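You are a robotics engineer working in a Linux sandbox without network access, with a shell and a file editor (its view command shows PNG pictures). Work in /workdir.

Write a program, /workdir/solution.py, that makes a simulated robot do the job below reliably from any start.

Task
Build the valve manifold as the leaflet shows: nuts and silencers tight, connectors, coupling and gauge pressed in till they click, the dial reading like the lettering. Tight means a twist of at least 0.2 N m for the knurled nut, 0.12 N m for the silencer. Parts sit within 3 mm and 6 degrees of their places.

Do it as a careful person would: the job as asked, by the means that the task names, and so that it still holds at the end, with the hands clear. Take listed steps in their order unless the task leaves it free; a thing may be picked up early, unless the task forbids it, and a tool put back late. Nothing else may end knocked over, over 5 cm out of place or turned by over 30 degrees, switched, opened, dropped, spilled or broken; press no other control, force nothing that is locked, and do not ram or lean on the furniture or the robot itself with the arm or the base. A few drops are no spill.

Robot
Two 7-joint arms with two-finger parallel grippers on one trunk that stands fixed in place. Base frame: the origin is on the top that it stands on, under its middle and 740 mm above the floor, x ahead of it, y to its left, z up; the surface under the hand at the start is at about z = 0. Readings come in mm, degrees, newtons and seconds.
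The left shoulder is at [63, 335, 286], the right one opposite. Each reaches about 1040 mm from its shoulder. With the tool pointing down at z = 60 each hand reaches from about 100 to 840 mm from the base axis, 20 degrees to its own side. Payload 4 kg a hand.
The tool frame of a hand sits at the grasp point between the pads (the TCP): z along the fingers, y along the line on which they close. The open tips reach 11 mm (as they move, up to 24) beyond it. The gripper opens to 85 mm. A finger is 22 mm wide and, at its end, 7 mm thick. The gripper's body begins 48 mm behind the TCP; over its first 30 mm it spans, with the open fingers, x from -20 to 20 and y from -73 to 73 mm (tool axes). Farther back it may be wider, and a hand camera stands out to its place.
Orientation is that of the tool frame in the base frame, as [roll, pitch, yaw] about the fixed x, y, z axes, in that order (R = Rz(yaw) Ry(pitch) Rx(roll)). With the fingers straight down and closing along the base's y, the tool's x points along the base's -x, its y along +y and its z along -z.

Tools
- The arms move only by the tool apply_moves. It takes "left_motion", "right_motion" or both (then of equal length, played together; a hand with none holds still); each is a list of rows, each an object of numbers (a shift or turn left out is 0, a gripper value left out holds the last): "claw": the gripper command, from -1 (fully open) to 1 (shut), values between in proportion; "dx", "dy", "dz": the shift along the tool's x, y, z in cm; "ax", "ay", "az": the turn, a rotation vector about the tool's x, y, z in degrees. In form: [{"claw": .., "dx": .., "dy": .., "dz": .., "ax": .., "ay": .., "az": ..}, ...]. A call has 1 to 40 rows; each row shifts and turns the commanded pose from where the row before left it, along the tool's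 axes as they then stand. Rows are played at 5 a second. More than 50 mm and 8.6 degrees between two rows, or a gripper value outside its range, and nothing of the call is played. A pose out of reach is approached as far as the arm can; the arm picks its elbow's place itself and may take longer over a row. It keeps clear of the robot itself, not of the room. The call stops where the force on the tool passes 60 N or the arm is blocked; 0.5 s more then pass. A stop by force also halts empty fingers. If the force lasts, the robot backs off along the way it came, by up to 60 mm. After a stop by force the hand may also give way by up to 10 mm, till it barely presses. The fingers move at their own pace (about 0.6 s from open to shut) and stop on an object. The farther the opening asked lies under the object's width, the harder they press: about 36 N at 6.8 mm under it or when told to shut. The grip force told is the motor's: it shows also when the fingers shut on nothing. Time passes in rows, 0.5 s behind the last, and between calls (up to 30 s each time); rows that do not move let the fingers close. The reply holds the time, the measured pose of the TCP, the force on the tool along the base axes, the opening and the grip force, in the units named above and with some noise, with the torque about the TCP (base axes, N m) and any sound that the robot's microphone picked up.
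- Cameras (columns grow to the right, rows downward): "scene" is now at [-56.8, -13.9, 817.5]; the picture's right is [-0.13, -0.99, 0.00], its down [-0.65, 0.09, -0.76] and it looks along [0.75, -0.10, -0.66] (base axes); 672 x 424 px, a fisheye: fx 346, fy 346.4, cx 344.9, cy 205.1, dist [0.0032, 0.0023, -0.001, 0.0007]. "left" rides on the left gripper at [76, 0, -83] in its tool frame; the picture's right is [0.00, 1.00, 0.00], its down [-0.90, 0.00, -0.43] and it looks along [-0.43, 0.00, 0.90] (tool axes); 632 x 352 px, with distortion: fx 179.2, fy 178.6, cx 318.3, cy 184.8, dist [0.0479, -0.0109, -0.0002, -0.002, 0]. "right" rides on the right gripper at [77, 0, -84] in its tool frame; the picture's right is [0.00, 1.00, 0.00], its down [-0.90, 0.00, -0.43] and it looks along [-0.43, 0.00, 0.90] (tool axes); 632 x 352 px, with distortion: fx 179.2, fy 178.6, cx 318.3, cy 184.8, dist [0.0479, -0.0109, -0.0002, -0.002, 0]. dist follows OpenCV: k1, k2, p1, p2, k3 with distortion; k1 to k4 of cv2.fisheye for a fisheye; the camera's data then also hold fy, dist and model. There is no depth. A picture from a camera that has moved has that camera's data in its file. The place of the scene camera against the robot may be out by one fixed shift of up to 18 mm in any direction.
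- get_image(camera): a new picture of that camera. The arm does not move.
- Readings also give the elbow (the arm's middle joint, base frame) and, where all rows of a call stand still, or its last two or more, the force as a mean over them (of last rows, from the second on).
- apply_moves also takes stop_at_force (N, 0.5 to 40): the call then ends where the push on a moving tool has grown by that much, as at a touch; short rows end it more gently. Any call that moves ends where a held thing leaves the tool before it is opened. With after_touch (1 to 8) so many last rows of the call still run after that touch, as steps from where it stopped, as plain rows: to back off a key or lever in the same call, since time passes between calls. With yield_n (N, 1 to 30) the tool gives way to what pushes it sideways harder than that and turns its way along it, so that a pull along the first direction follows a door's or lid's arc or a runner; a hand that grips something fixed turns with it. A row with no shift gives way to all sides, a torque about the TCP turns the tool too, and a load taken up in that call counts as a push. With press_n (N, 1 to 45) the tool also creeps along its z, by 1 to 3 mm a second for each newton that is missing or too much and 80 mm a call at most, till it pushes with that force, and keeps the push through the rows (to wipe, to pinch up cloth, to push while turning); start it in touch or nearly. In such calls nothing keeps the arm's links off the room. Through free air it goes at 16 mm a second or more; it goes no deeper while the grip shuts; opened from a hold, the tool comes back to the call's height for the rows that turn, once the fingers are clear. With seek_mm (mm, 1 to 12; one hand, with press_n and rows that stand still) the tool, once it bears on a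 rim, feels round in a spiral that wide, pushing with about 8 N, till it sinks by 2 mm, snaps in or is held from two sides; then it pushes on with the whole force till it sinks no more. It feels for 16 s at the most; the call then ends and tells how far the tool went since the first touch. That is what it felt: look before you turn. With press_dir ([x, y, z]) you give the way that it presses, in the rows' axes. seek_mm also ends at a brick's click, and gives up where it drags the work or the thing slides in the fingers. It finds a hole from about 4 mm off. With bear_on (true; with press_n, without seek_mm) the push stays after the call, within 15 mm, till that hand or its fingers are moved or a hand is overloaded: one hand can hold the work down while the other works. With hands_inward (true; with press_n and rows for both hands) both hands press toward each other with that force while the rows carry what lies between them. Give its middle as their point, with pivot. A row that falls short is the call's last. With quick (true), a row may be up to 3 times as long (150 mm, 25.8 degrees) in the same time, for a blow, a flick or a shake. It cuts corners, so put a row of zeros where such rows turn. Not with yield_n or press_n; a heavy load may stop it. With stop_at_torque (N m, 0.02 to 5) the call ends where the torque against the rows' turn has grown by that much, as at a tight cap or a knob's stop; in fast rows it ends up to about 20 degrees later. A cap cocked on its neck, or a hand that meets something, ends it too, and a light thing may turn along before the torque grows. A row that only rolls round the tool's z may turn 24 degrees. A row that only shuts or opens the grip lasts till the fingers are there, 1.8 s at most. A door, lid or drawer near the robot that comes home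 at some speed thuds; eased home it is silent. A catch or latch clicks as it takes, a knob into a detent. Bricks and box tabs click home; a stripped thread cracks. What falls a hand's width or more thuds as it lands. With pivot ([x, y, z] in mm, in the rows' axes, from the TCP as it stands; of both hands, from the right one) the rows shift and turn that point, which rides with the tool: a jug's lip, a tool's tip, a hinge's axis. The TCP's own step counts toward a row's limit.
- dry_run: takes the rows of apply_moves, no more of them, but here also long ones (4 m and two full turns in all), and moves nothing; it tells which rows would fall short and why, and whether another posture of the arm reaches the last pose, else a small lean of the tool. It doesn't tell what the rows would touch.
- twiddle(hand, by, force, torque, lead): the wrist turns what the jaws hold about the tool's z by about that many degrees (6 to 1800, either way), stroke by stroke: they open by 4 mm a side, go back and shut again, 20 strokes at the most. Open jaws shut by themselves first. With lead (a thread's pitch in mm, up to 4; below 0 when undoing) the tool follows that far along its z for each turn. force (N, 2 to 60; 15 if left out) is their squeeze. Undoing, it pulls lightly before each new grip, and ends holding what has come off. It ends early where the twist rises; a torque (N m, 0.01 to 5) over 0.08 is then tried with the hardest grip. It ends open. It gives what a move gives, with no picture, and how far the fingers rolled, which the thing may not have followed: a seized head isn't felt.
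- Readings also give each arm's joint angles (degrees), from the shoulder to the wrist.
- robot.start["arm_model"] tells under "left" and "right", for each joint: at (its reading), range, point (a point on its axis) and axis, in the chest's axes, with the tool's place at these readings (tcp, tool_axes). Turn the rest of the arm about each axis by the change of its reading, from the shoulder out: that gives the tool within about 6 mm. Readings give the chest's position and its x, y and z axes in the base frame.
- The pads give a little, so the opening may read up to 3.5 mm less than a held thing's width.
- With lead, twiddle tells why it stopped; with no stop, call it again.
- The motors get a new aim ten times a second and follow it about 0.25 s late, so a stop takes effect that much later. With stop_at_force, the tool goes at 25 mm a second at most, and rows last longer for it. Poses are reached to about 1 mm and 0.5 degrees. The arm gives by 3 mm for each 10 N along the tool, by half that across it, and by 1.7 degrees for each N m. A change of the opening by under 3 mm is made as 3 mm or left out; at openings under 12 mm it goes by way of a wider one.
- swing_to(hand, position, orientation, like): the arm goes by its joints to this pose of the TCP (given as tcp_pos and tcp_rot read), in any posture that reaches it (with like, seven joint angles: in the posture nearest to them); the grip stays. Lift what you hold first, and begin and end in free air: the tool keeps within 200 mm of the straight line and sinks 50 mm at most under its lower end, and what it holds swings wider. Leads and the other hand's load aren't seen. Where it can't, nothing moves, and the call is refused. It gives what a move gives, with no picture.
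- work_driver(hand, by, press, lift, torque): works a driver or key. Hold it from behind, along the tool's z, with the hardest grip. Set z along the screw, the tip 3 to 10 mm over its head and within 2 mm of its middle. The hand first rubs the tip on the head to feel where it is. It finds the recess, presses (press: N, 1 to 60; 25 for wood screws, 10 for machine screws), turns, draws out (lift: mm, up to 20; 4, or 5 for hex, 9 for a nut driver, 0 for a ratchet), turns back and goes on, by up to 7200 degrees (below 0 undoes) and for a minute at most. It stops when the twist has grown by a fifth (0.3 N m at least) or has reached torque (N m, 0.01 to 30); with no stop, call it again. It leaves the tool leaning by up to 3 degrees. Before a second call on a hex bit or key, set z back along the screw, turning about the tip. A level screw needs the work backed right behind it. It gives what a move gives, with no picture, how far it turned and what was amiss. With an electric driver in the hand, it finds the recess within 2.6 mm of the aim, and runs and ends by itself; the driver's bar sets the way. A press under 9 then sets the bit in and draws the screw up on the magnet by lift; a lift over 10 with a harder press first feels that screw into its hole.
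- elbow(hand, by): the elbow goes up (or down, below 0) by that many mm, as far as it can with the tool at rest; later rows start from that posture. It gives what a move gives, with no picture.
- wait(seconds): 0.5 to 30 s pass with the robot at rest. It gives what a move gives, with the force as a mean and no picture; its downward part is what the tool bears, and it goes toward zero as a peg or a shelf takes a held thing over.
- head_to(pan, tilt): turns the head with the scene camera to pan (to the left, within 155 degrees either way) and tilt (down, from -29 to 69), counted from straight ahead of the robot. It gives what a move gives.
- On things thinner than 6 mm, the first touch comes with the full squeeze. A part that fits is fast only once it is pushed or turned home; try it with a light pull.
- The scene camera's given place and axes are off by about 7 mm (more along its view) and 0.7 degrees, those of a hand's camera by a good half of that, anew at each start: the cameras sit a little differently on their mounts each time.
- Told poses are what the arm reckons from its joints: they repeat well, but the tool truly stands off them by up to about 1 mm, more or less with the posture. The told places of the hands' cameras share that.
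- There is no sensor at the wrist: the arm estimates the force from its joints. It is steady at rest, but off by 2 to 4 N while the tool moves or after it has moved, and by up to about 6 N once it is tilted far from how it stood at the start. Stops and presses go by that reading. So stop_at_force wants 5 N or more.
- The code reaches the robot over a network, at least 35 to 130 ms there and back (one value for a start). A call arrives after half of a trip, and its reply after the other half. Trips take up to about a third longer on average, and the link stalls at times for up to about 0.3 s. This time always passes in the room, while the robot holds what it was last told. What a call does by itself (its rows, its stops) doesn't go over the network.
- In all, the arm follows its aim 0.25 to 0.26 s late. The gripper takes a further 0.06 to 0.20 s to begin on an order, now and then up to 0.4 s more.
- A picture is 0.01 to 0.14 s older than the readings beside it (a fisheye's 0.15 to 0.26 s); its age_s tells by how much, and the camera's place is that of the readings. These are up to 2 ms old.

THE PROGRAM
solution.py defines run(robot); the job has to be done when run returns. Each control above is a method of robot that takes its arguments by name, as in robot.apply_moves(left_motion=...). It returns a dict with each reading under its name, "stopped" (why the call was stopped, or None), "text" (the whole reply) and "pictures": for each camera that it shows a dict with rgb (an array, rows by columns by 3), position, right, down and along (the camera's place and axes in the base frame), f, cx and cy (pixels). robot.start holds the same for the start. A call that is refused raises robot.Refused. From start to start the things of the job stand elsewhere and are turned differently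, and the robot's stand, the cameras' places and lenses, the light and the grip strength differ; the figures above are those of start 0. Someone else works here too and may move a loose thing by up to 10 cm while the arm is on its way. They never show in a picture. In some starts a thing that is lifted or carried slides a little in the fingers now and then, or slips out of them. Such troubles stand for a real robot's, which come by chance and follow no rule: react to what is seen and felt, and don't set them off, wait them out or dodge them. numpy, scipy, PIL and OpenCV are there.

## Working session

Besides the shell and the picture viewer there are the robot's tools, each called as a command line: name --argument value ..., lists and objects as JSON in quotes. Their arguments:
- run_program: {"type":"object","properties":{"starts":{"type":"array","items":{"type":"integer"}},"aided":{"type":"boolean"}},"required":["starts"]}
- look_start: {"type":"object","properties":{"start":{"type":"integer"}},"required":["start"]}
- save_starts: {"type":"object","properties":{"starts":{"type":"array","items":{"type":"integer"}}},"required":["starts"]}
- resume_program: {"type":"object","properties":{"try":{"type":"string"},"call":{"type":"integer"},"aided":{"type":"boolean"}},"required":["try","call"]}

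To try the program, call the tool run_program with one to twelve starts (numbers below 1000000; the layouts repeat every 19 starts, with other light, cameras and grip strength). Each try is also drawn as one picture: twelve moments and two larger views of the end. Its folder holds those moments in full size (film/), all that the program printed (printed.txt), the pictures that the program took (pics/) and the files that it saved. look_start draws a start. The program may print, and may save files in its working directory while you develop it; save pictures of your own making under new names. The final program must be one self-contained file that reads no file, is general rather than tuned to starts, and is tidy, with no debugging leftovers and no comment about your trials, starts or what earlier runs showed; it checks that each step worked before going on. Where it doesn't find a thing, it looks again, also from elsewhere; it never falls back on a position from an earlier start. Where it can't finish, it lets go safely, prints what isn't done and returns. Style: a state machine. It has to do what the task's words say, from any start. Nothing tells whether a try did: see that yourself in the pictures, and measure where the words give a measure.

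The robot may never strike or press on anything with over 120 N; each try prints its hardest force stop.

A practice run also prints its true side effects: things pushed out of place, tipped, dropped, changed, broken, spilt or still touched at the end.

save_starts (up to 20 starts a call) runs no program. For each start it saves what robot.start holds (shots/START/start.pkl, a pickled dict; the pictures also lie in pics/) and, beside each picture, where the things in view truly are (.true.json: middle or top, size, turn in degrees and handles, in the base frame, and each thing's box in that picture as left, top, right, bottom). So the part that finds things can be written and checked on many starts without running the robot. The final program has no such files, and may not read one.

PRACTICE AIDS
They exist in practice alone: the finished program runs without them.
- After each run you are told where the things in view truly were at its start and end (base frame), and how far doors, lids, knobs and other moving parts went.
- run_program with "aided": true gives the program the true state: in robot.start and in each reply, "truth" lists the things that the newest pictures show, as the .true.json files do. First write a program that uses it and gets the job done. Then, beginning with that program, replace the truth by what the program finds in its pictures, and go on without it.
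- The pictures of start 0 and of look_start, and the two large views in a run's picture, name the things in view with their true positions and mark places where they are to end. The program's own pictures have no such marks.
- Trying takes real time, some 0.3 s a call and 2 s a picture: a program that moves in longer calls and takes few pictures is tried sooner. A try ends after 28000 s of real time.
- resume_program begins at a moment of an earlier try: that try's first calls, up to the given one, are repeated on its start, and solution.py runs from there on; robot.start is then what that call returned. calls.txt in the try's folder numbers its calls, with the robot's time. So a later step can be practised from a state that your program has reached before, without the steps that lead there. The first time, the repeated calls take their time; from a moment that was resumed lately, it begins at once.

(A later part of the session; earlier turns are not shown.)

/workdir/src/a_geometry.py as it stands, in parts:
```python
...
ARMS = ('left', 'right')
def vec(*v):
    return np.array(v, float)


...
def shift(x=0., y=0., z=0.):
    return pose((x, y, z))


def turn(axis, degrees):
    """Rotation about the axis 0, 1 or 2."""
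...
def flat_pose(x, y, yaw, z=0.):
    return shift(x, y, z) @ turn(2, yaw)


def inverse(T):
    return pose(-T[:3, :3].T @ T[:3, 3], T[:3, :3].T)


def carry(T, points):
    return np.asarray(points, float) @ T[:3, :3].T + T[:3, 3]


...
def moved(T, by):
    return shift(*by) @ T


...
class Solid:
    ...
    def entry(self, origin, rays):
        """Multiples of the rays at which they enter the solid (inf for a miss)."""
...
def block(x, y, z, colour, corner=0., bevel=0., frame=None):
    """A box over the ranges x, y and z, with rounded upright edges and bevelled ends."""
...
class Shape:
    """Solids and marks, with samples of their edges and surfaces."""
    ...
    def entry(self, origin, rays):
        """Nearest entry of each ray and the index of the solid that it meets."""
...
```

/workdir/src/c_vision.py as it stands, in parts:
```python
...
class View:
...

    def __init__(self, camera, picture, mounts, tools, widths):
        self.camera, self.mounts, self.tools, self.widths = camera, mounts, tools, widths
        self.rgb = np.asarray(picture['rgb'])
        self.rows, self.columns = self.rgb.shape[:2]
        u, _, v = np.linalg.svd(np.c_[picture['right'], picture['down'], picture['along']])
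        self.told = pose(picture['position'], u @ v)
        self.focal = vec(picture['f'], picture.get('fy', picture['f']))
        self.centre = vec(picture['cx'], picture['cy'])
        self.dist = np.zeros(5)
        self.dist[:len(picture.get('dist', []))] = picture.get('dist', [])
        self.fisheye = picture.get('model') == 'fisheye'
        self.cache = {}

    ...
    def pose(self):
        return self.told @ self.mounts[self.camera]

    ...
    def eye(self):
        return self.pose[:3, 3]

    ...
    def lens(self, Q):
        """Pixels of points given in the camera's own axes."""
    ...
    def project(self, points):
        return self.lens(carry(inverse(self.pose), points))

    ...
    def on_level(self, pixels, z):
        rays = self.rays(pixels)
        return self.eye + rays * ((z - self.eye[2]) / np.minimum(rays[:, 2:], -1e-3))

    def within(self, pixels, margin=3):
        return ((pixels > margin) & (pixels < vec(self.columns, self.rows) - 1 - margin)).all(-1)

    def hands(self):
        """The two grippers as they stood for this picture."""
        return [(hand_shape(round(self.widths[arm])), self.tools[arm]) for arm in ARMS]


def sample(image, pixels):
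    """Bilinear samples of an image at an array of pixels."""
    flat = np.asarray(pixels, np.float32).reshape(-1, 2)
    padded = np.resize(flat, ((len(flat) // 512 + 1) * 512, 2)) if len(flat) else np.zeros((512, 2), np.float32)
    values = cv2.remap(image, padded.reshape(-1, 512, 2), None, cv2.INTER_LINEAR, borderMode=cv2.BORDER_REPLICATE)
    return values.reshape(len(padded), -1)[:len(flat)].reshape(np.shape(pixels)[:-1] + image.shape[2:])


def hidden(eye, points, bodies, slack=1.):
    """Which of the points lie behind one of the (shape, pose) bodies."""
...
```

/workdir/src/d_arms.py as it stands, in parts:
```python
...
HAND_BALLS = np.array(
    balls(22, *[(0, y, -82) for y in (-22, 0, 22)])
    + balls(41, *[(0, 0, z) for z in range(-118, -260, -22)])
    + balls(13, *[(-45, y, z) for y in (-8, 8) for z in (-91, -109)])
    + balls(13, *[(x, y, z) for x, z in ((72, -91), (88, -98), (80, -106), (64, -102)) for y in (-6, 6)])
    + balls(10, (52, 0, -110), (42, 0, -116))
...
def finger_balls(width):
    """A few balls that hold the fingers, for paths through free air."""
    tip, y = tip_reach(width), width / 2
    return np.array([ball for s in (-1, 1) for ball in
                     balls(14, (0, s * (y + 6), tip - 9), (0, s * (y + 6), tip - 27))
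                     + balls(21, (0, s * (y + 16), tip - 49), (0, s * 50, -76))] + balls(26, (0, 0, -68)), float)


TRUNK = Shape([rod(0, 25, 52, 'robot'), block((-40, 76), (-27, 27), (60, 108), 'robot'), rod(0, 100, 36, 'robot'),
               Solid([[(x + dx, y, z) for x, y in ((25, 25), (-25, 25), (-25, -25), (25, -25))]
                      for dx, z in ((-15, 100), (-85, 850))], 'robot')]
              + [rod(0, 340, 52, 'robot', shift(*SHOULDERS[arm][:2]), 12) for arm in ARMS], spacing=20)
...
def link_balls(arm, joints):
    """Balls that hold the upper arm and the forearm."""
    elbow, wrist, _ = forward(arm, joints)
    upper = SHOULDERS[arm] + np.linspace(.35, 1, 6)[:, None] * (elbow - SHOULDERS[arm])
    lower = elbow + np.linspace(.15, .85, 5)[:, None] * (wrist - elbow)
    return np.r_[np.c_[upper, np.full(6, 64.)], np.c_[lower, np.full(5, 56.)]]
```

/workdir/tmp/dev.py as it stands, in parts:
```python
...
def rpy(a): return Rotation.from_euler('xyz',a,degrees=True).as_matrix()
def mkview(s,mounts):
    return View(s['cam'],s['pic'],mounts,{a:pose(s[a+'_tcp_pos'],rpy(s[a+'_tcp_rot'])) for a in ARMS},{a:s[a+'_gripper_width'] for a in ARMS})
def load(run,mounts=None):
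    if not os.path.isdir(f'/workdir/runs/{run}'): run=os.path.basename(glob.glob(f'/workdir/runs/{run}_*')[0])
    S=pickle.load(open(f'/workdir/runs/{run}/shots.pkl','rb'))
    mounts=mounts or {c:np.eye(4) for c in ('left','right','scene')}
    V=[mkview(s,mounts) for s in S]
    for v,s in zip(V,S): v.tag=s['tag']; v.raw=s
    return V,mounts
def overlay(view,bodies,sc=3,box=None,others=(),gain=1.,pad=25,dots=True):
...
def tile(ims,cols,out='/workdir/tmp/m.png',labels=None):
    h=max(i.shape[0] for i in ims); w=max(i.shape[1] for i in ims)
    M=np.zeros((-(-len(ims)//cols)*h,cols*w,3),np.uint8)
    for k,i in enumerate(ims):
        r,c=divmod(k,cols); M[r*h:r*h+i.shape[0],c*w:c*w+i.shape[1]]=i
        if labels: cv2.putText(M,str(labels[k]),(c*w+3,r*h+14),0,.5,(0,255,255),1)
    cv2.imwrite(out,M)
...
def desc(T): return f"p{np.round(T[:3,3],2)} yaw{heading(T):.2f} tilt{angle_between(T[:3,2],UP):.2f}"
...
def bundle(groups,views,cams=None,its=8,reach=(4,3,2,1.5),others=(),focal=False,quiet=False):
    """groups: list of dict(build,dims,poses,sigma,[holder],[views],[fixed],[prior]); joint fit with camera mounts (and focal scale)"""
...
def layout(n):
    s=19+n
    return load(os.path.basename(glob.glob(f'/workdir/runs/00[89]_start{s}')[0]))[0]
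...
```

```bash
cd /workdir; cat > tmp/k3.py <<'E'
exec(open('/workdir/tmp/dev.py').read())
def feat(rgb):
    L=np.log(cv2.GaussianBlur(rgb.astype(np.float32),(0,0),.7)+6)
    return np.stack([L[...,0]-L[...,2],L[...,1]-(L[...,0]+L[...,2])/2,L.mean(2)],-1)
def ref(v):
    F=feat(v.rgb)[::6,::6].reshape(-1,3); yy,xx=np.mgrid[:v.rows:6,:v.columns:6]
    p=v.on_level(np.c_[xx.ravel(),yy.ravel()],0); ok=(p[:,0]>0)&(np.hypot(p[:,0],p[:,1])<750)&(F[:,1]>-.08)&(F[:,2]>3.8)
    F=F[ok]; u0=np.percentile(F[:,0],85); m=np.abs(F[:,0]-u0)<.1
    return np.median(F[m],0),m.mean()
V,_=load('004')
for v in V[:30:2]: print(v.camera,*ref(v))
V,_=load('011')
for v in V[::2]: print(v.camera,v.tag,*ref(v))
for n in (0,3,4,7,12): print(n,[(v.camera[0],ref(v)[0].round(2).tolist()) for v in layout(n)[:8]])
E
python tmp/k3.py
```

```text
left [0.47 0.06 5.  ] 0.560515873015873
left [0.47 0.06 5.01] 0.631041257367387
left [0.46 0.06 5.03] 0.5874125874125874
left [0.47 0.06 5.05] 0.5934655775962661
right [0.55 0.07 4.86] 0.5474394601032155
right [0.55 0.07 4.95] 0.5769409576940958
right [0.54 0.07 4.94] 0.6630196936542669
right [0.55 0.07 4.99] 0.6223004694835681
left [0.48 0.06 4.96] 0.6523957409050577
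left [0.49 0.06 4.92] 0.5658578856152513
left [0.49 0.06 4.85] 0.5846697472139168
left [0.49 0.06 5.  ] 0.3977110157367668
right [0.55 0.07 4.9 ] 0.6538461538461539
right [0.56 0.07 4.9 ] 0.467284904688305
right [0.55 0.07 4.9 ] 0.5919304179753564
left nut over [0.45 0.06 5.04] 0.6489054109871953
left nut left [0.46 0.06 5.  ] 0.5736896197327852
right conn held [0.54 0.07 4.96] 0.6526932084309134
right conn left [0.53 0.06 4.96] 0.5954428202923474
right gauge held [0.53 0.06 4.98] 0.6857292759706191
right gauge left [0.53 0.06 4.89] 0.5658557966250274
right coupling held [0.53 0.06 4.93] 0.7582753824756606
right coupling left [0.54 0.06 4.94] 0.5887711864406779
right end [0.54 0.07 5.04] 0.6306856754921928
0 [('s', [0.3199999928474426, 0.05000000074505806, 5.079999923706055]), ('l', [0.3799999952316284, 0.05000000074505806, 4.829999923706055]), ('r', [0.3400000035762787, 0.05000000074505806, 5.03000020980835]), ('s', [0.33000001311302185, 0.05000000074505806, 5.039999961853027]), ('s', [0.3199999928474426, 0.05000000074505806, 5.079999923706055]), ('s', [0.3199999928474426, 0.05000000074505806, 5.079999923706055]), ('s', [0.3199999928474426, 0.05000000074505806, 5.099999904632568]), ('s', [0.3199999928474426, 0.05000000074505806, 5.090000152587891])]
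3 [('s', [0.5299999713897705, 0.03999999910593033, 5.210000038146973]), ('l', [0.4399999976158142, 0.05000000074505806, 4.849999904632568]), ('r', [0.41999998688697815, 0.05000000074505806, 5.099999904632568]), ('s', [0.5199999809265137, 0.03999999910593033, 5.239999771118164]), ('s', [0.5199999809265137, 0.03999999910593033, 5.230000019073486]), ('s', [0.5400000214576721, 0.03999999910593033, 5.179999828338623]), ('s', [0.5099999904632568, 0.05000000074505806, 5.300000190734863]), ('s', [0.47999998927116394, 0.05999999865889549, 5.329999923706055])]
4 [('s', [0.38999998569488525, 0.019999999552965164, 4.980000019073486]), ('l', [0.3400000035762787, 0.019999999552965164, 5.320000171661377]), ('r', [0.4000000059604645, 0.03999999910593033, 4.949999809265137]), ('s', [0.38999998569488525, 0.019999999552965164, 4.920000076293945]), ('s', [0.3799999952316284, 0.019999999552965164, 5.0]), ('s', [0.3799999952316284, 0.019999999552965164, 5.059999942779541]), ('s', [0.3700000047683716, 0.019999999552965164, 5.110000133514404]), ('s', [0.3700000047683716, 0.019999999552965164, 5.110000133514404])]
7 [('s', [0.5699999928474426, 0.05000000074505806, 4.960000038146973]), ('l', [0.5400000214576721, 0.03999999910593033, 4.900000095367432]), ('r', [0.5600000023841858, 0.05000000074505806, 4.699999809265137]), ('s', [0.5699999928474426, 0.05000000074505806, 4.960000038146973]), ('s', [0.5699999928474426, 0.05000000074505806, 4.960000038146973]), ('s', [0.5699999928474426, 0.05000000074505806, 4.96999979019165]), ('s', [0.5699999928474426, 0.05000000074505806, 5.010000228881836]), ('s', [0.5699999928474426, 0.05000000074505806, 4.980000019073486])]
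12 [('s', [0.46000000834465027, 0.03999999910593033, 4.920000076293945]), ('l', [0.44999998807907104, 0.05000000074505806, 5.070000171661377]), ('r', [0.4699999988079071, 0.03999999910593033, 4.869999885559082]), ('s', [0.4699999988079071, 0.03999999910593033, 4.860000133514404]), ('s', [0.4699999988079071, 0.03999999910593033, 4.840000152587891]), ('s', [0.4699999988079071, 0.03999999910593033, 4.900000095367432]), ('s', [0.4699999988079071, 0.03999999910593033, 4.940000057220459]), ('s', [0.4699999988079071, 0.03999999910593033, 4.889999866485596])]
```

```bash
cd /workdir; cat > src/f_search.py <<'E'


# ---------------------------------------------------------------------------
# Finding shapes by their colours
# ---------------------------------------------------------------------------

# Mean and spread of warmth, greenness and brightness (logarithms), counted from those of the table's wood.
PALETTE = {'wood': ((0, 0, -.1), (.07, .025, .33)), 'tray': ((-.41, 0, -.35), (.08, .022, .35)),
           'metal': ((-.39, -.045, .1), (.09, .025, .4)), 'white': ((-.37, -.04, .2), (.09, .025, .4)),
           'grey': ((-.4, -.03, -.45), (.08, .03, .5)), 'black': ((-.37, -.03, -1.6), (.13, .05, .45)),
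           'blue': ((-1.2, 0, -.9), (.18, .16, .55)), 'red': ((.68, -.28, -.3), (.2, .07, .45)),
           'brass': ((.35, .11, -.5), (.22, .055, .5)), 'bronze': ((.5, .11, -.8), (.17, .045, .42)),
           'paper': ((-.32, -.03, .15), (.08, .025, .3))}
ANYTHING = -1.


def shades(view):
    """Warmth, greenness and brightness of every pixel against the table in the same picture."""
    if 'shades' not in view.cache:
        L = np.log(cv2.GaussianBlur(view.rgb.astype(np.float32), (0, 0), .6) + 6)
        F = np.stack([L[..., 0] - L[..., 2], L[..., 1] - (L[..., 0] + L[..., 2]) / 2, L.mean(2)], -1)
        y, x = np.mgrid[:view.rows:6, :view.columns:6].reshape(2, -1)
        ground, some = view.on_level(np.c_[x, y], 0), F[y, x]
        likely = (ground[:, 0] > 0) & (np.hypot(*ground[:, :2].T) < 850) & (some[:, 1] > -.08) & (some[:, 2] > 3.8)
        some = some[likely] if likely.sum() > 100 else some
        F -= np.median(some[np.abs(some[:, 0] - np.percentile(some[:, 0], 85, method='lower')) < .1], axis=0)
        F[..., 0] = np.clip(F[..., 0], -1.25, .9)
        view.cache['shades'] = F
    return view.cache['shades']


def likelihood(features, colour):
    mean, spread = np.array(PALETTE[colour], np.float32)
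    return -np.log(spread.prod() * 40) - 3.5 * np.log1p((((features - mean) / spread) ** 2).sum(-1) / 4)


def ball_entry(origin, rays, centres, radii):
    along = rays @ (centres - origin).T
    inside = radii ** 2 - ((centres - origin) ** 2).sum(1) + along ** 2
    return np.where((inside > 0) & (along > 0), along - np.sqrt(np.abs(inside)), np.inf).min(1)


class Backdrop:
    """What a part of a picture would show of the known bodies alone, and how the picture differs from that."""

    def __init__(self, view, bodies, around=None, table='wood'):
        self.view, self.maps = view, {}
        low, high = vec(0, 0), vec(view.columns, view.rows)
        if around is not None:
            pixels = view.project(around)
            low, high = np.clip(pixels.min(0) - 4, 0, high - 8), np.clip(pixels.max(0) + 4, 8, high)
        self.corner = low.astype(int)
        (x0, y0), (x1, y1) = self.corner, np.maximum(high, low + 8).astype(int)
        self.features = shades(view)[y0:y1, x0:x1]
        y, x = np.mgrid[y0:y1:2, x0:x1:2]
        rays = view.rays(np.c_[x.ravel(), y.ravel()] + .5)
        depth = np.where(rays[:, 2] < -.05, -view.eye[2] / np.minimum(rays[:, 2], -.05), 5000.)
        colours = np.full(len(rays), table, 'U8')
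        for shape, T in list(bodies) + view.hands() + [(TRUNK, np.eye(4))]:
            t, index = shape.entry(carry(inverse(T), view.eye), rays @ T[:3, :3])
            nearer = (t > 0) & (t < depth)
            depth[nearer], colours[nearer] = t[nearer], np.array([s.colour for s in shape.solids])[index[nearer]]
        t = ball_entry(view.eye, rays, view.limbs[:, :3], view.limbs[:, 3])
        colours[t < depth], depth = 'robot', np.minimum(t, depth)

        def enlarged(values):
            return cv2.resize(values.reshape(x.shape).astype(np.float32), None, fx=2, fy=2,
                              interpolation=cv2.INTER_NEAREST)[:y1 - y0, :x1 - x0]
        self.depth = cv2.erode(enlarged(depth), np.ones((3, 3)))
        self.expected = np.full(self.depth.shape, ANYTHING - 2, np.float32)
        for colour in np.unique(colours):
            fit = likelihood(self.features, colour) if colour in PALETTE else ANYTHING
            there = cv2.dilate(enlarged(colours == colour), np.ones((3, 3))) > 0
            self.expected = np.where(there, np.maximum(self.expected, fit), self.expected)

    def evidence(self, colour, points):
        """How much better the picture fits this colour at the points than it fits the known bodies."""
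        if colour not in self.maps:
            fit = likelihood(self.features, colour) if colour in PALETTE else self.expected
            self.maps[colour] = np.clip(fit - self.expected, -3, 3).astype(np.float32)
        local = carry(inverse(self.view.pose), points)
        pixels = self.view.lens(local)
        shown = self.view.within(pixels, 1) & (local[..., 2] > 10)
        shown &= np.linalg.norm(local, axis=-1) < sample(self.depth, pixels - self.corner) + 6
        return np.where(shown, sample(self.maps[colour], pixels - self.corner), np.float32(0))


def facing_skin(view, shape, T):
    """The shape's skin points that face the camera, with their sizes in pixels and their colours."""
    points, normals, areas, colours = shape.skin
    to_eye = carry(inverse(T), view.eye) - points
    distance = np.linalg.norm(to_eye, axis=1)
    sizes = areas * (to_eye * normals).sum(1) * view.focal[0] ** 2 / distance ** 3
    index = np.flatnonzero(sizes > 0)
    index = index[~hidden(view.eye, carry(T, points[index] + .7 * normals[index]), [(shape, T)])]
    return carry(T, points[index]), sizes[index], colours[index]


def support(backdrops, shape, T):
    """Evidence for the shape at this pose, summed over its pixels."""
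    total = 0.
    for backdrop in backdrops:
        points, sizes, colours = facing_skin(backdrop.view, shape, T)
        for colour in np.unique(colours):
            total += backdrop.evidence(colour, points[colours == colour]) @ sizes[colours == colour]
    return total


def scan(backdrops, shape, poses, half, step):
    """Slides each pose over a level grid of this half width; gives (evidence, pose) at its best place, best first."""
    n = np.maximum(np.round(np.ones(2) * half / step), 1).astype(int)
    centre = poses[0][:3, 3] * (1, 1, 0)
    margin = math.ceil(max(np.abs(carry(T, shape.corners) - centre)[:, :2].max() for T in poses) / step) + 1
    grid = np.stack(np.meshgrid(*(np.arange(-k - margin, k + margin + 1) for k in n), [0], indexing='ij'), -1)
    grid = centre + step * grid[:, :, 0]
    totals = np.zeros((len(poses), *(2 * n + 1)), np.float32)
    for backdrop in backdrops:
        layers = {}
        for total, T in zip(totals, poses):
            points, sizes, colours = facing_skin(backdrop.view, shape, T)
            cells = np.round((points - centre) / step).astype(int) + (margin, margin, 0)
            for (i, j, level), size, colour in zip(cells.tolist(), sizes.tolist(), colours.tolist()):
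                if (colour, level) not in layers:
                    layers[colour, level] = backdrop.evidence(colour, grid + (0, 0, level * step))
                total += size * layers[colour, level][i:i + total.shape[0], j:j + total.shape[1]]
    best = [np.unravel_index(total.argmax(), total.shape) for total in totals]
    found = [(float(total[k]), moved(T, (*(step * (k - n)), 0))) for total, k, T in zip(totals, best, poses)]
    return sorted(found, key=lambda item: -item[0])
E
python - <<'E'
s=open('/workdir/src/c_vision.py').read()
s=s.replace("""    def __init__(self, camera, picture, mounts, tools, widths):
        self.camera, self.mounts, self.tools, self.widths = camera, mounts, tools, widths
""","""    def __init__(self, camera, picture, mounts, tools, widths, limbs):
        self.camera, self.mounts, self.tools, self.widths, self.limbs = camera, mounts, tools, widths, limbs
""")
open('/workdir/src/c_vision.py','w').write(s)
s=open('/workdir/src/d_arms.py').read()
s+='''

def hand_balls(T, width=None):
    """Balls that hold a hand at this pose; with an opening, its fingers too."""
    local = HAND_BALLS if width is None else np.r_[HAND_BALLS, finger_balls(round(width))]
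    return np.c_[carry(T, local[:, :3]), local[:, 3]]
'''
open('/workdir/src/d_arms.py','w').write(s)
s=open('/workdir/tmp/dev.py').read()
s=s.replace("""{a:s[a+'_gripper_width'] for a in ARMS})""","""{a:s[a+'_gripper_width'] for a in ARMS},
      np.concatenate([link_balls(a,np.array(s[a+'_joint angles'])) for a in ARMS]+[hand_balls(pose(s[a+'_tcp_pos'],rpy(s[a+'_tcp_rot']))) for a in ARMS if a!=s['cam']]))""")
open('/workdir/tmp/dev.py','w').write(s)
E
cat > tmp/s2.py <<'E'
exec(open('/workdir/tmp/dev.py').read())
def leaflet(d,sp=8):
    F=turn(0,d['a'])
    return Shape([block((-d['w'],d['w']),(0,d['l']),(-3,0),'paper',frame=shift(z=d['z'])@F),block((-d['w'],d['w']),(5,d['f']),(0,3),'paper')],spacing=sp)
D=dict(a=54,w=210,l=297,z=3,f=190)
LE=leaflet(D,20)
ims=[]
for n in (1,4,7,12):
    V=layout(n); t=time.time()
    Bs=[Backdrop(v,[],table='any') for v in V[6:9]]; t1=time.time()-t
    r=scan(Bs,LE,[flat_pose(400,0,a) for a in range(-170,-10,4)],(400,600),10)
    print(n,r[0][0],desc(r[0][1]),t1,time.time()-t)
    vs=V[1:3]
    G=bundle([dict(build=leaflet,dims=dict(D),poses=[r[0][1]],sigma=(30,30,.01,.01,.01,5),prior=15,fixed=['z'])],vs+V[6:8],its=14,reach=(14,12,10,8,6,5,4,3))[0]
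    ims+=[overlay(v,[(G['shape'],G['poses'][0])],1) for v in (V[7],V[1],V[2])]
tile(ims,3)
E
python tmp/s2.py
```

```text
1 150945.78125 p[490.  40.   0.] yaw-98.00 tilt0.00 0.42229175567626953 0.7502796649932861
 a=53.07(0.29) w=212.03(0.69) l=290.54(0.86) f=175.14(2.64)
     p[486.93  40.48   0.  ] yaw-97.87 tilt0.00
med r 1.044
4 139040.546875 p[690. 230.   0.] yaw-142.00 tilt0.00 0.43126773834228516 0.7618701457977295
 a=55.82(0.41) w=208.78(1.37) l=299.36(0.82) f=194.09(1.85)
     p[687.44 221.36   0.  ] yaw-140.69 tilt0.00
med r 0.66
7 146655.328125 p[490. 110.   0.] yaw-90.00 tilt0.00 0.28732776641845703 0.6038134098052979
 a=51.98(0.37) w=210.64(0.55) l=301.42(0.93) f=190.00(15.00)
     p[481.18 114.71   0.  ] yaw-90.55 tilt0.00
med r 1.04
12 137559.921875 p[690. 240.   0.] yaw-138.00 tilt0.00 0.28512144088745117 0.5977871417999268
 a=59.82(0.32) w=214.77(1.28) l=303.78(0.87) f=192.76(1.83)
     p[700.56 241.68   0.  ] yaw-139.17 tilt0.00
med r 0.474
```

View /workdir/tmp/m.png

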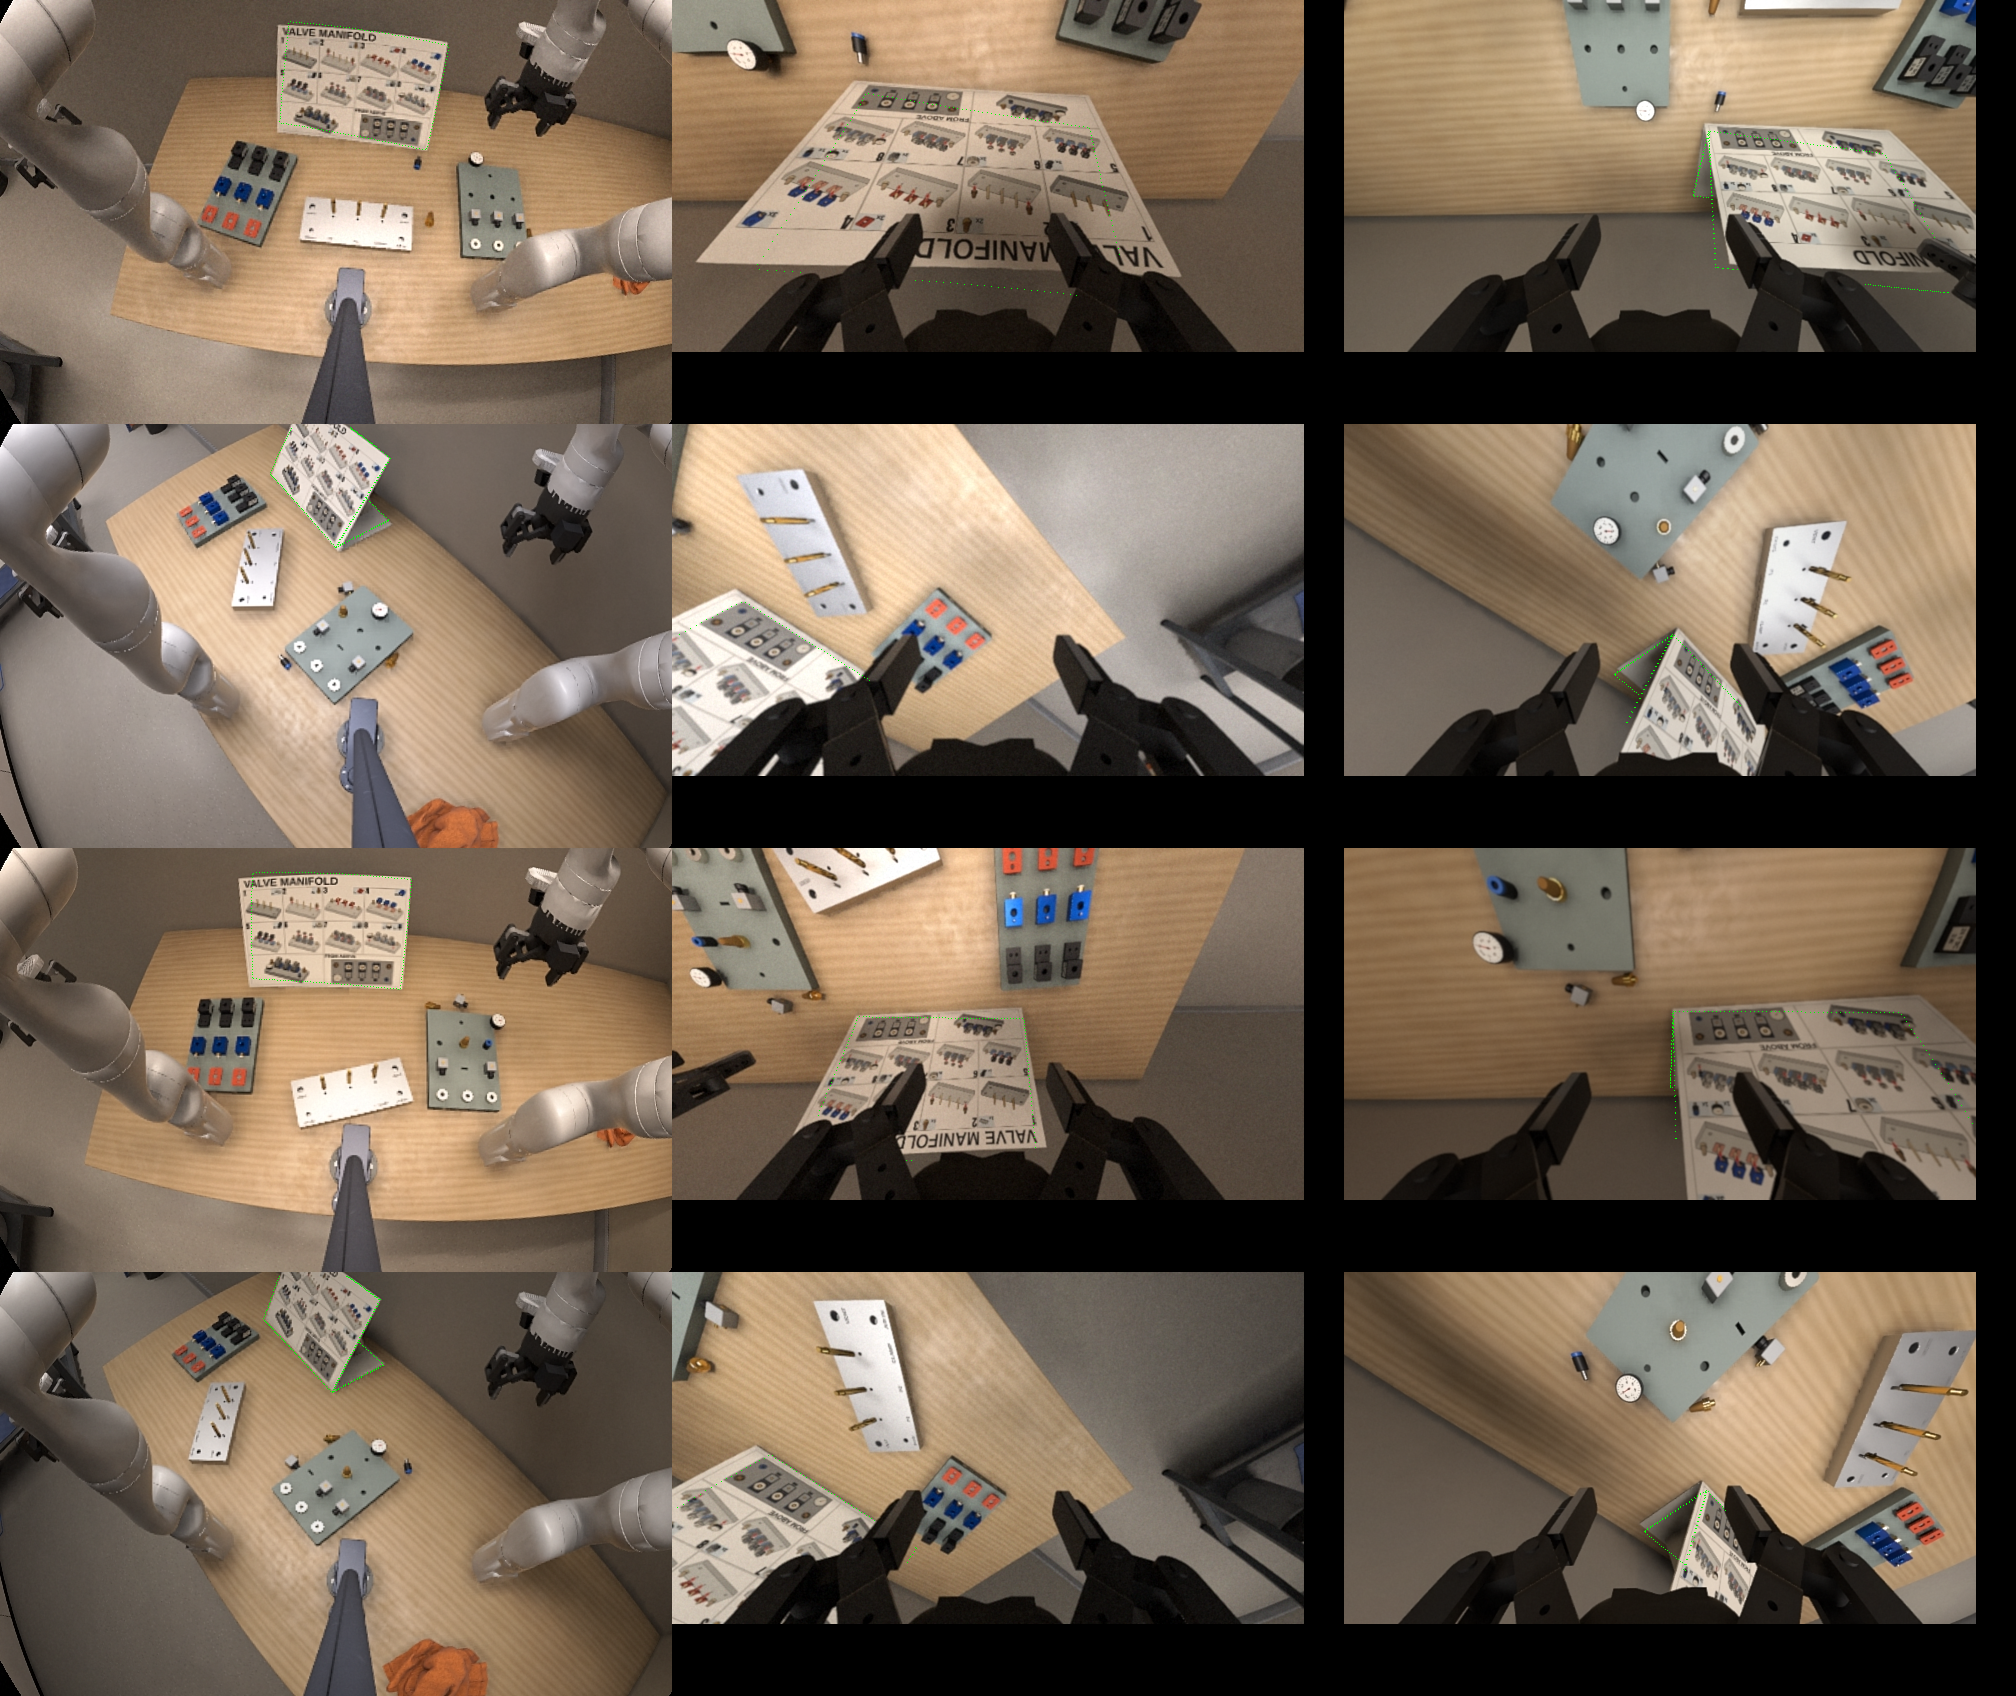

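```bash
cd /workdir; cat > tmp/s3.py <<'E'
exec(open('/workdir/tmp/dev.py').read())
def tri(*o):
    A=np.zeros((3,3));b=np.zeros(3)
    for v,p in o:
        d=v.rays([p])[0]; P=np.eye(3)-np.outer(d,d); A+=P; b+=P@v.eye
    return np.linalg.solve(A,b)
V=layout(1); S,L,R=V[7],V[1],V[2]
br=tri((L,(181,81)),(R,(362,124))); bl=tri((L,(416,95)),(R,(544,129))); tr=tri((L,(25,262)),(R,(384,269))); tl=tri((L,(510,276)),(S,(276,25)))
print(br,bl,tr,tl,np.linalg.norm(br-bl),np.linalg.norm(tr-br),np.linalg.norm(tl-bl),np.linalg.norm(tl-tr))
def leaflet(d,sp=8):
    F=turn(0,d['a'])
    return Shape([block((-d['w'],d['w']),(0,d['l']),(-3,0),'paper',frame=shift(z=d['z'])@F),block((-d['w'],d['w']),(5,d['f']),(0,3),'paper')],spacing=sp)
d=br-bl; T=flat_pose(*(br+bl)[:2]/2,math.degrees(math.atan2(d[1],d[0])))
D=dict(a=math.degrees(math.asin(tr[2]/np.linalg.norm(tr-br))),w=np.linalg.norm(d)/2,l=np.linalg.norm(tr-br),z=3,f=190)
G=bundle([dict(build=leaflet,dims=dict(D),poses=[T],sigma=(30,30,.01,.01,.01,5),prior=15)],[L,R],its=8,reach=(5,4,3))[0]
ims=[overlay(v,[(G['shape'],G['poses'][0])],1) for v in (V[7],V[1],V[2])]
LE=leaflet(G['dims'],20); D=G['dims']
for n in (4,7,12):
    V=layout(n)
    Bs=[Backdrop(v,[],table='any') for v in V[6:9]]
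    r=scan(Bs,LE,[flat_pose(400,0,a) for a in range(-170,-10,3)],(400,600),10)
    print(n,r[0][0],desc(r[0][1]))
    ims+=[overlay(v,[(LE,r[0][1])],1) for v in (V[7],V[1],V[2])]
tile(ims,3)
E
python tmp/s3.py
```

```text
[ 441.33 -179.14   14.12] [460.54 237.61  -2.45] [ 593.56 -190.02  264.88] [628.23 244.29 257.23] 417.5272021865791 293.55090512634865 309.18236093720554 435.75360299311296
 a=64.52(0.37) w=207.65(1.06) l=294.06(2.42) z=3.10(2.56) f=189.54(1.96)
     p[451.32  23.35  -0.  ] yaw-92.10 tilt0.00
med r 0.794
4 132697.40625 p[670. 200.   0.] yaw-137.00 tilt0.00
7 142934.75 p[510. 120.   0.] yaw-104.00 tilt0.00
12 130543.4375 p[700. 230.   0.] yaw-137.00 tilt0.00
```

View /workdir/tmp/m.png

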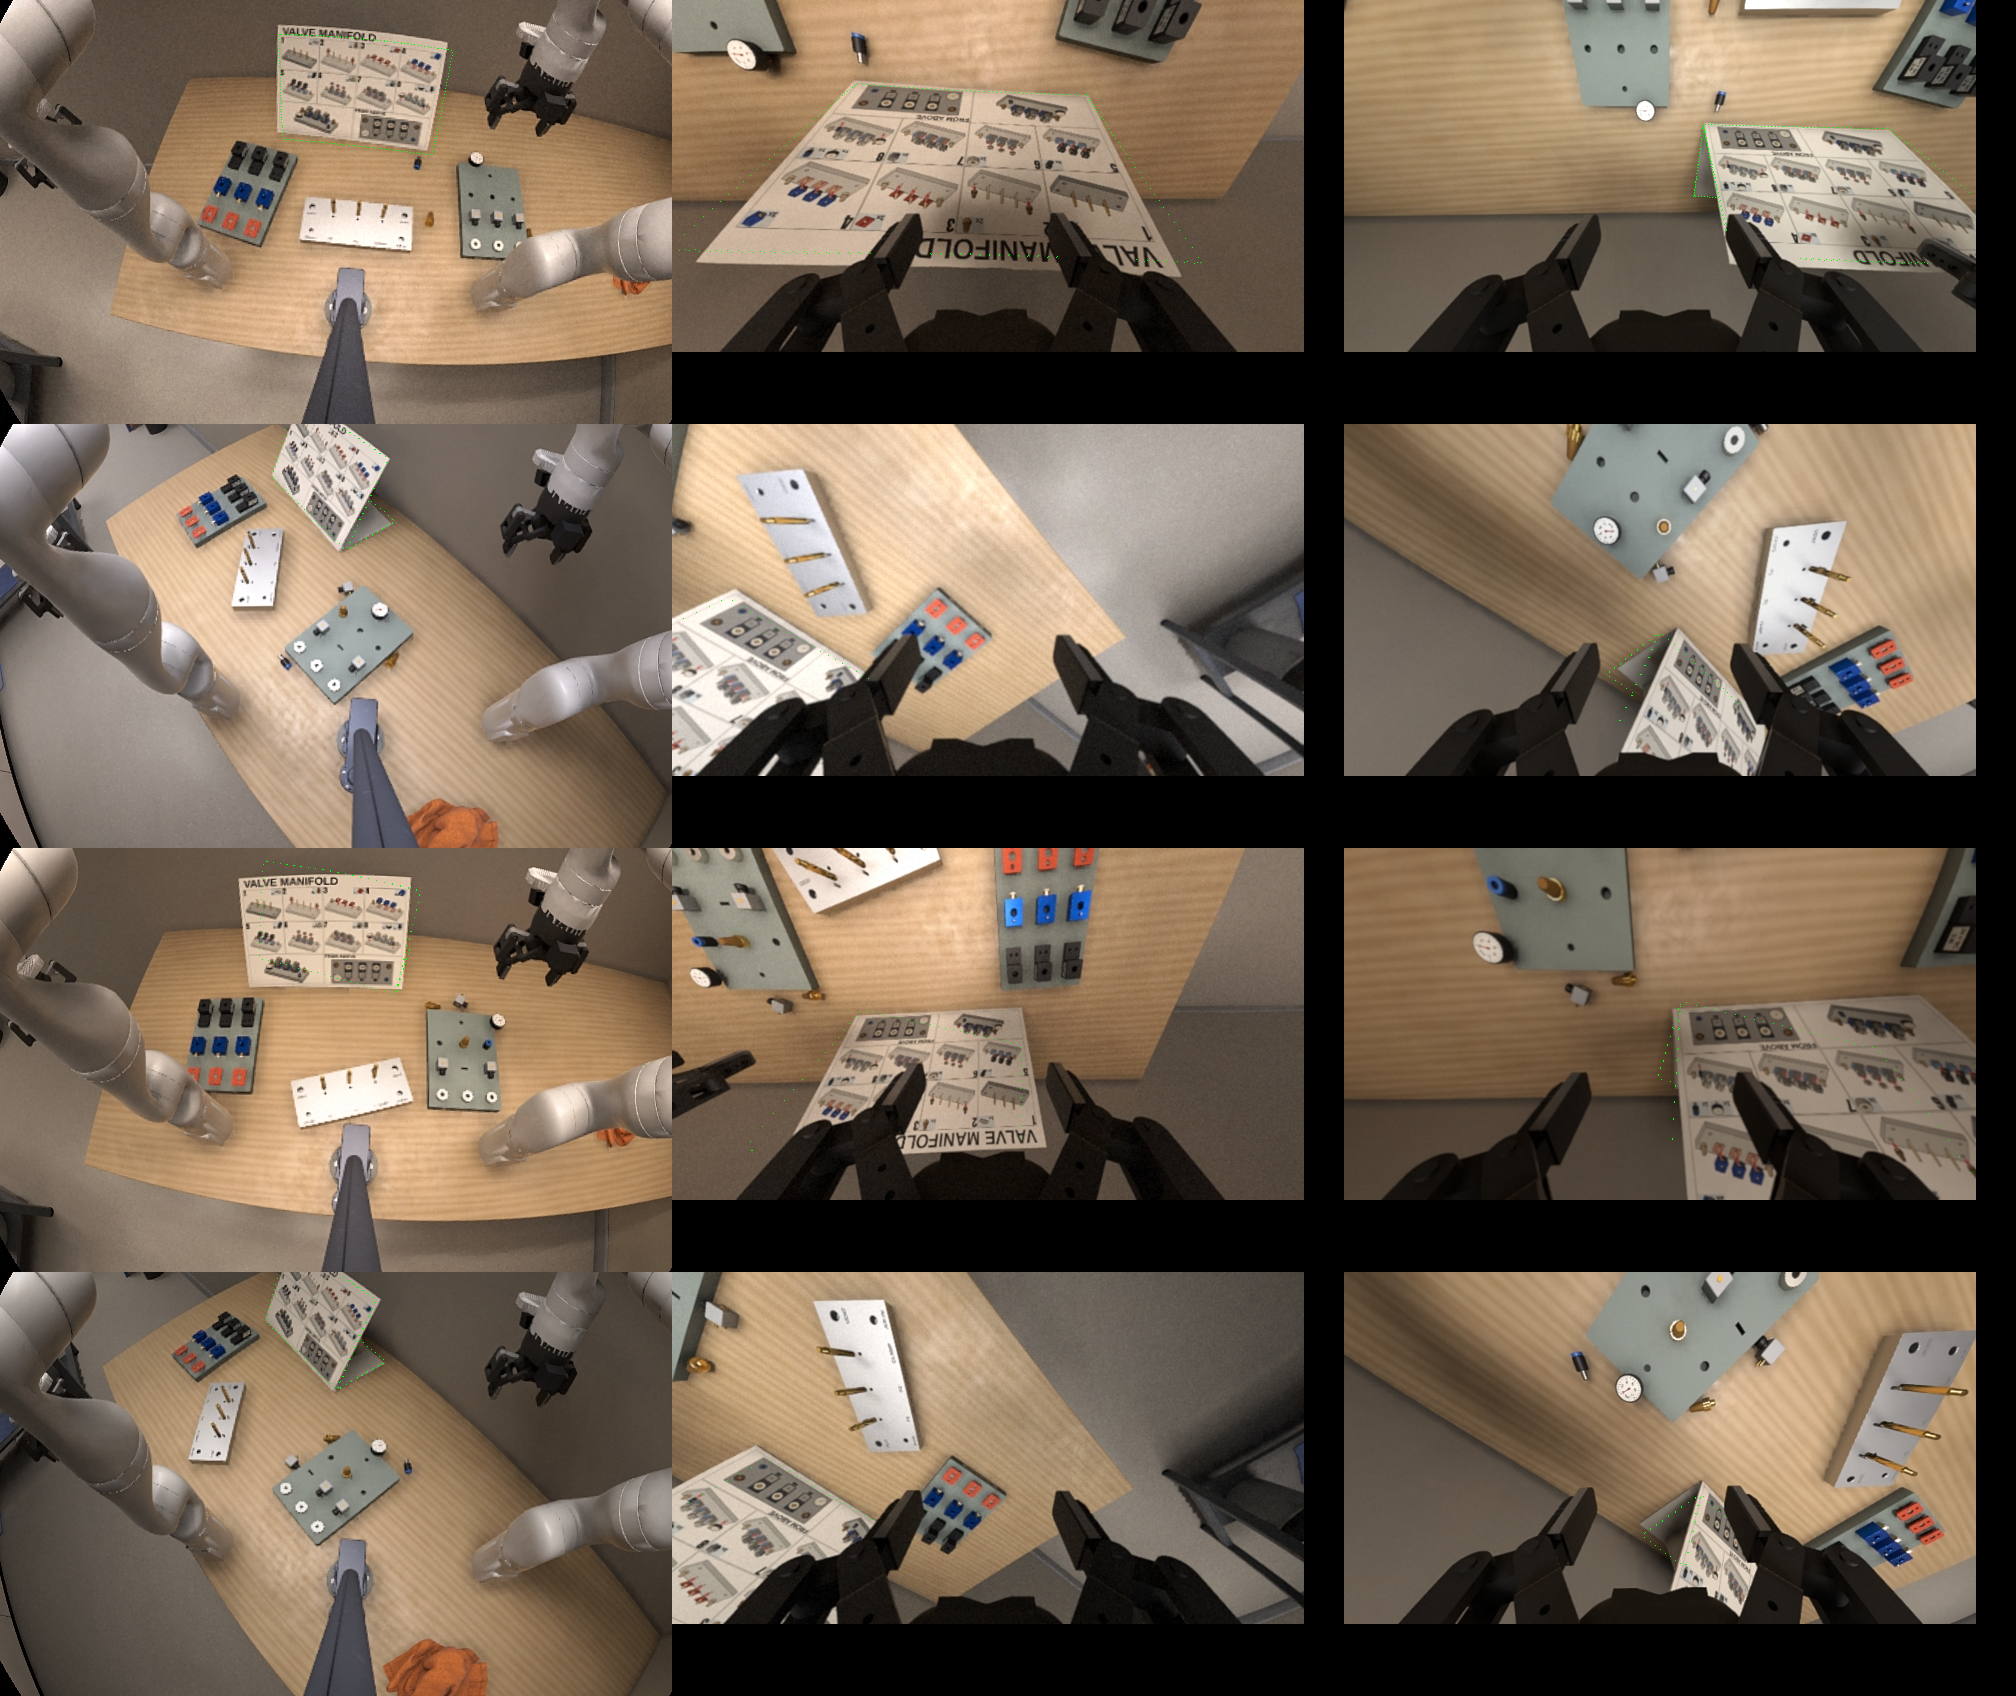

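```bash
cd /workdir; cat > tmp/s3.py <<'E'
exec(open('/workdir/tmp/dev.py').read())
V,_=load('003'); print([(v.camera,v.eye.round()) for v in V])
def leaflet(d,sp=8):
    F=turn(0,d['a'])
    return Shape([block((-d['w'],d['w']),(0,d['l']),(-1,0),'paper',frame=shift(z=d['z'])@F)],spacing=sp)
S,L,R=[layout(1)[k] for k in (7,1,2)]
import scipy.optimize as so
obs=[(L,(1,0),(181,81)),(L,(-1,0),(416,95)),(L,(1,1),(25,262)),(L,(-1,1),(510,276)),(R,(1,0),(362,124)),(R,(-1,0),(544,129)),(R,(1,1),(384,269))]
def res(p):
    T=flat_pose(p[0],p[1],p[2])@shift(z=p[6])@turn(0,p[3])
    return np.concatenate([v.project(carry(T,[s*p[4],k*p[5],0]))-px for v,(s,k),px in obs]+[[(p[6]-3)/2]])
r=so.least_squares(res,[450,30,-92,58,214,306,3]); print(r.x,np.abs(r.fun).max()); p=r.x
D=dict(a=p[3],w=p[4],l=p[5],z=p[6]); T=flat_pose(*p[:3])
vs=[v for v in V if v.camera!='scene']
G=bundle([dict(build=leaflet,dims=dict(D),poses=[T],sigma=(30,30,.01,.01,.01,5),prior=15)],vs,its=10,reach=(8,6,5,4,3))[0]
tile([overlay(v,[(G['shape'],G['poses'][0])],1) for v in vs[:5]+[R]],3)
E
python tmp/s3.py
```

```text
[('left', array([344.,  61., 290.])), ('left', array([484., 193., 280.])), ('left', array([479., 103., 280.])), ('left', array([473.,   3., 280.])), ('left', array([468., -86., 280.])), ('left', array([421., -83., 222.])), ('left', array([427.,   6., 221.])), ('left', array([432., 106., 221.])), ('left', array([438., 196., 221.])), ('left', array([392., 198., 162.])), ('left', array([386., 108., 163.])), ('left', array([380.,   9., 162.])), ('left', array([375., -80., 162.])), ('left', array([196., 306., 194.])), ('left', array([184., 309., 189.])), ('left', array([187., 301., 170.])), ('left', array([285., 281., 174.])), ('left', array([234., 210., 193.])), ('left', array([233., 153., 173.])), ('left',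 array([183.,  -2., 222.])), ('left', array([183.,  79., 213.])), ('left', array([183., -82., 213.])), ('right', array([ 188., -358.,  203.])), ('right', array([ 264., -351.,  174.])), ('right', array([ 344., -291.,  184.])), ('right', array([ 294., -141.,  184.])), ('right', array([ 212., -191.,  164.])), ('scene', array([-88.,   0., 780.]))]
[450.29  24.83 -92.41  59.75 207.65 299.54   4.67] 4.569948368060295
 a=59.85(0.11) w=205.35(0.27) l=293.18(0.35) z=9.24(0.39)
     p[451.21  23.74  -0.  ] yaw-91.63 tilt0.00
med r 1.319
```

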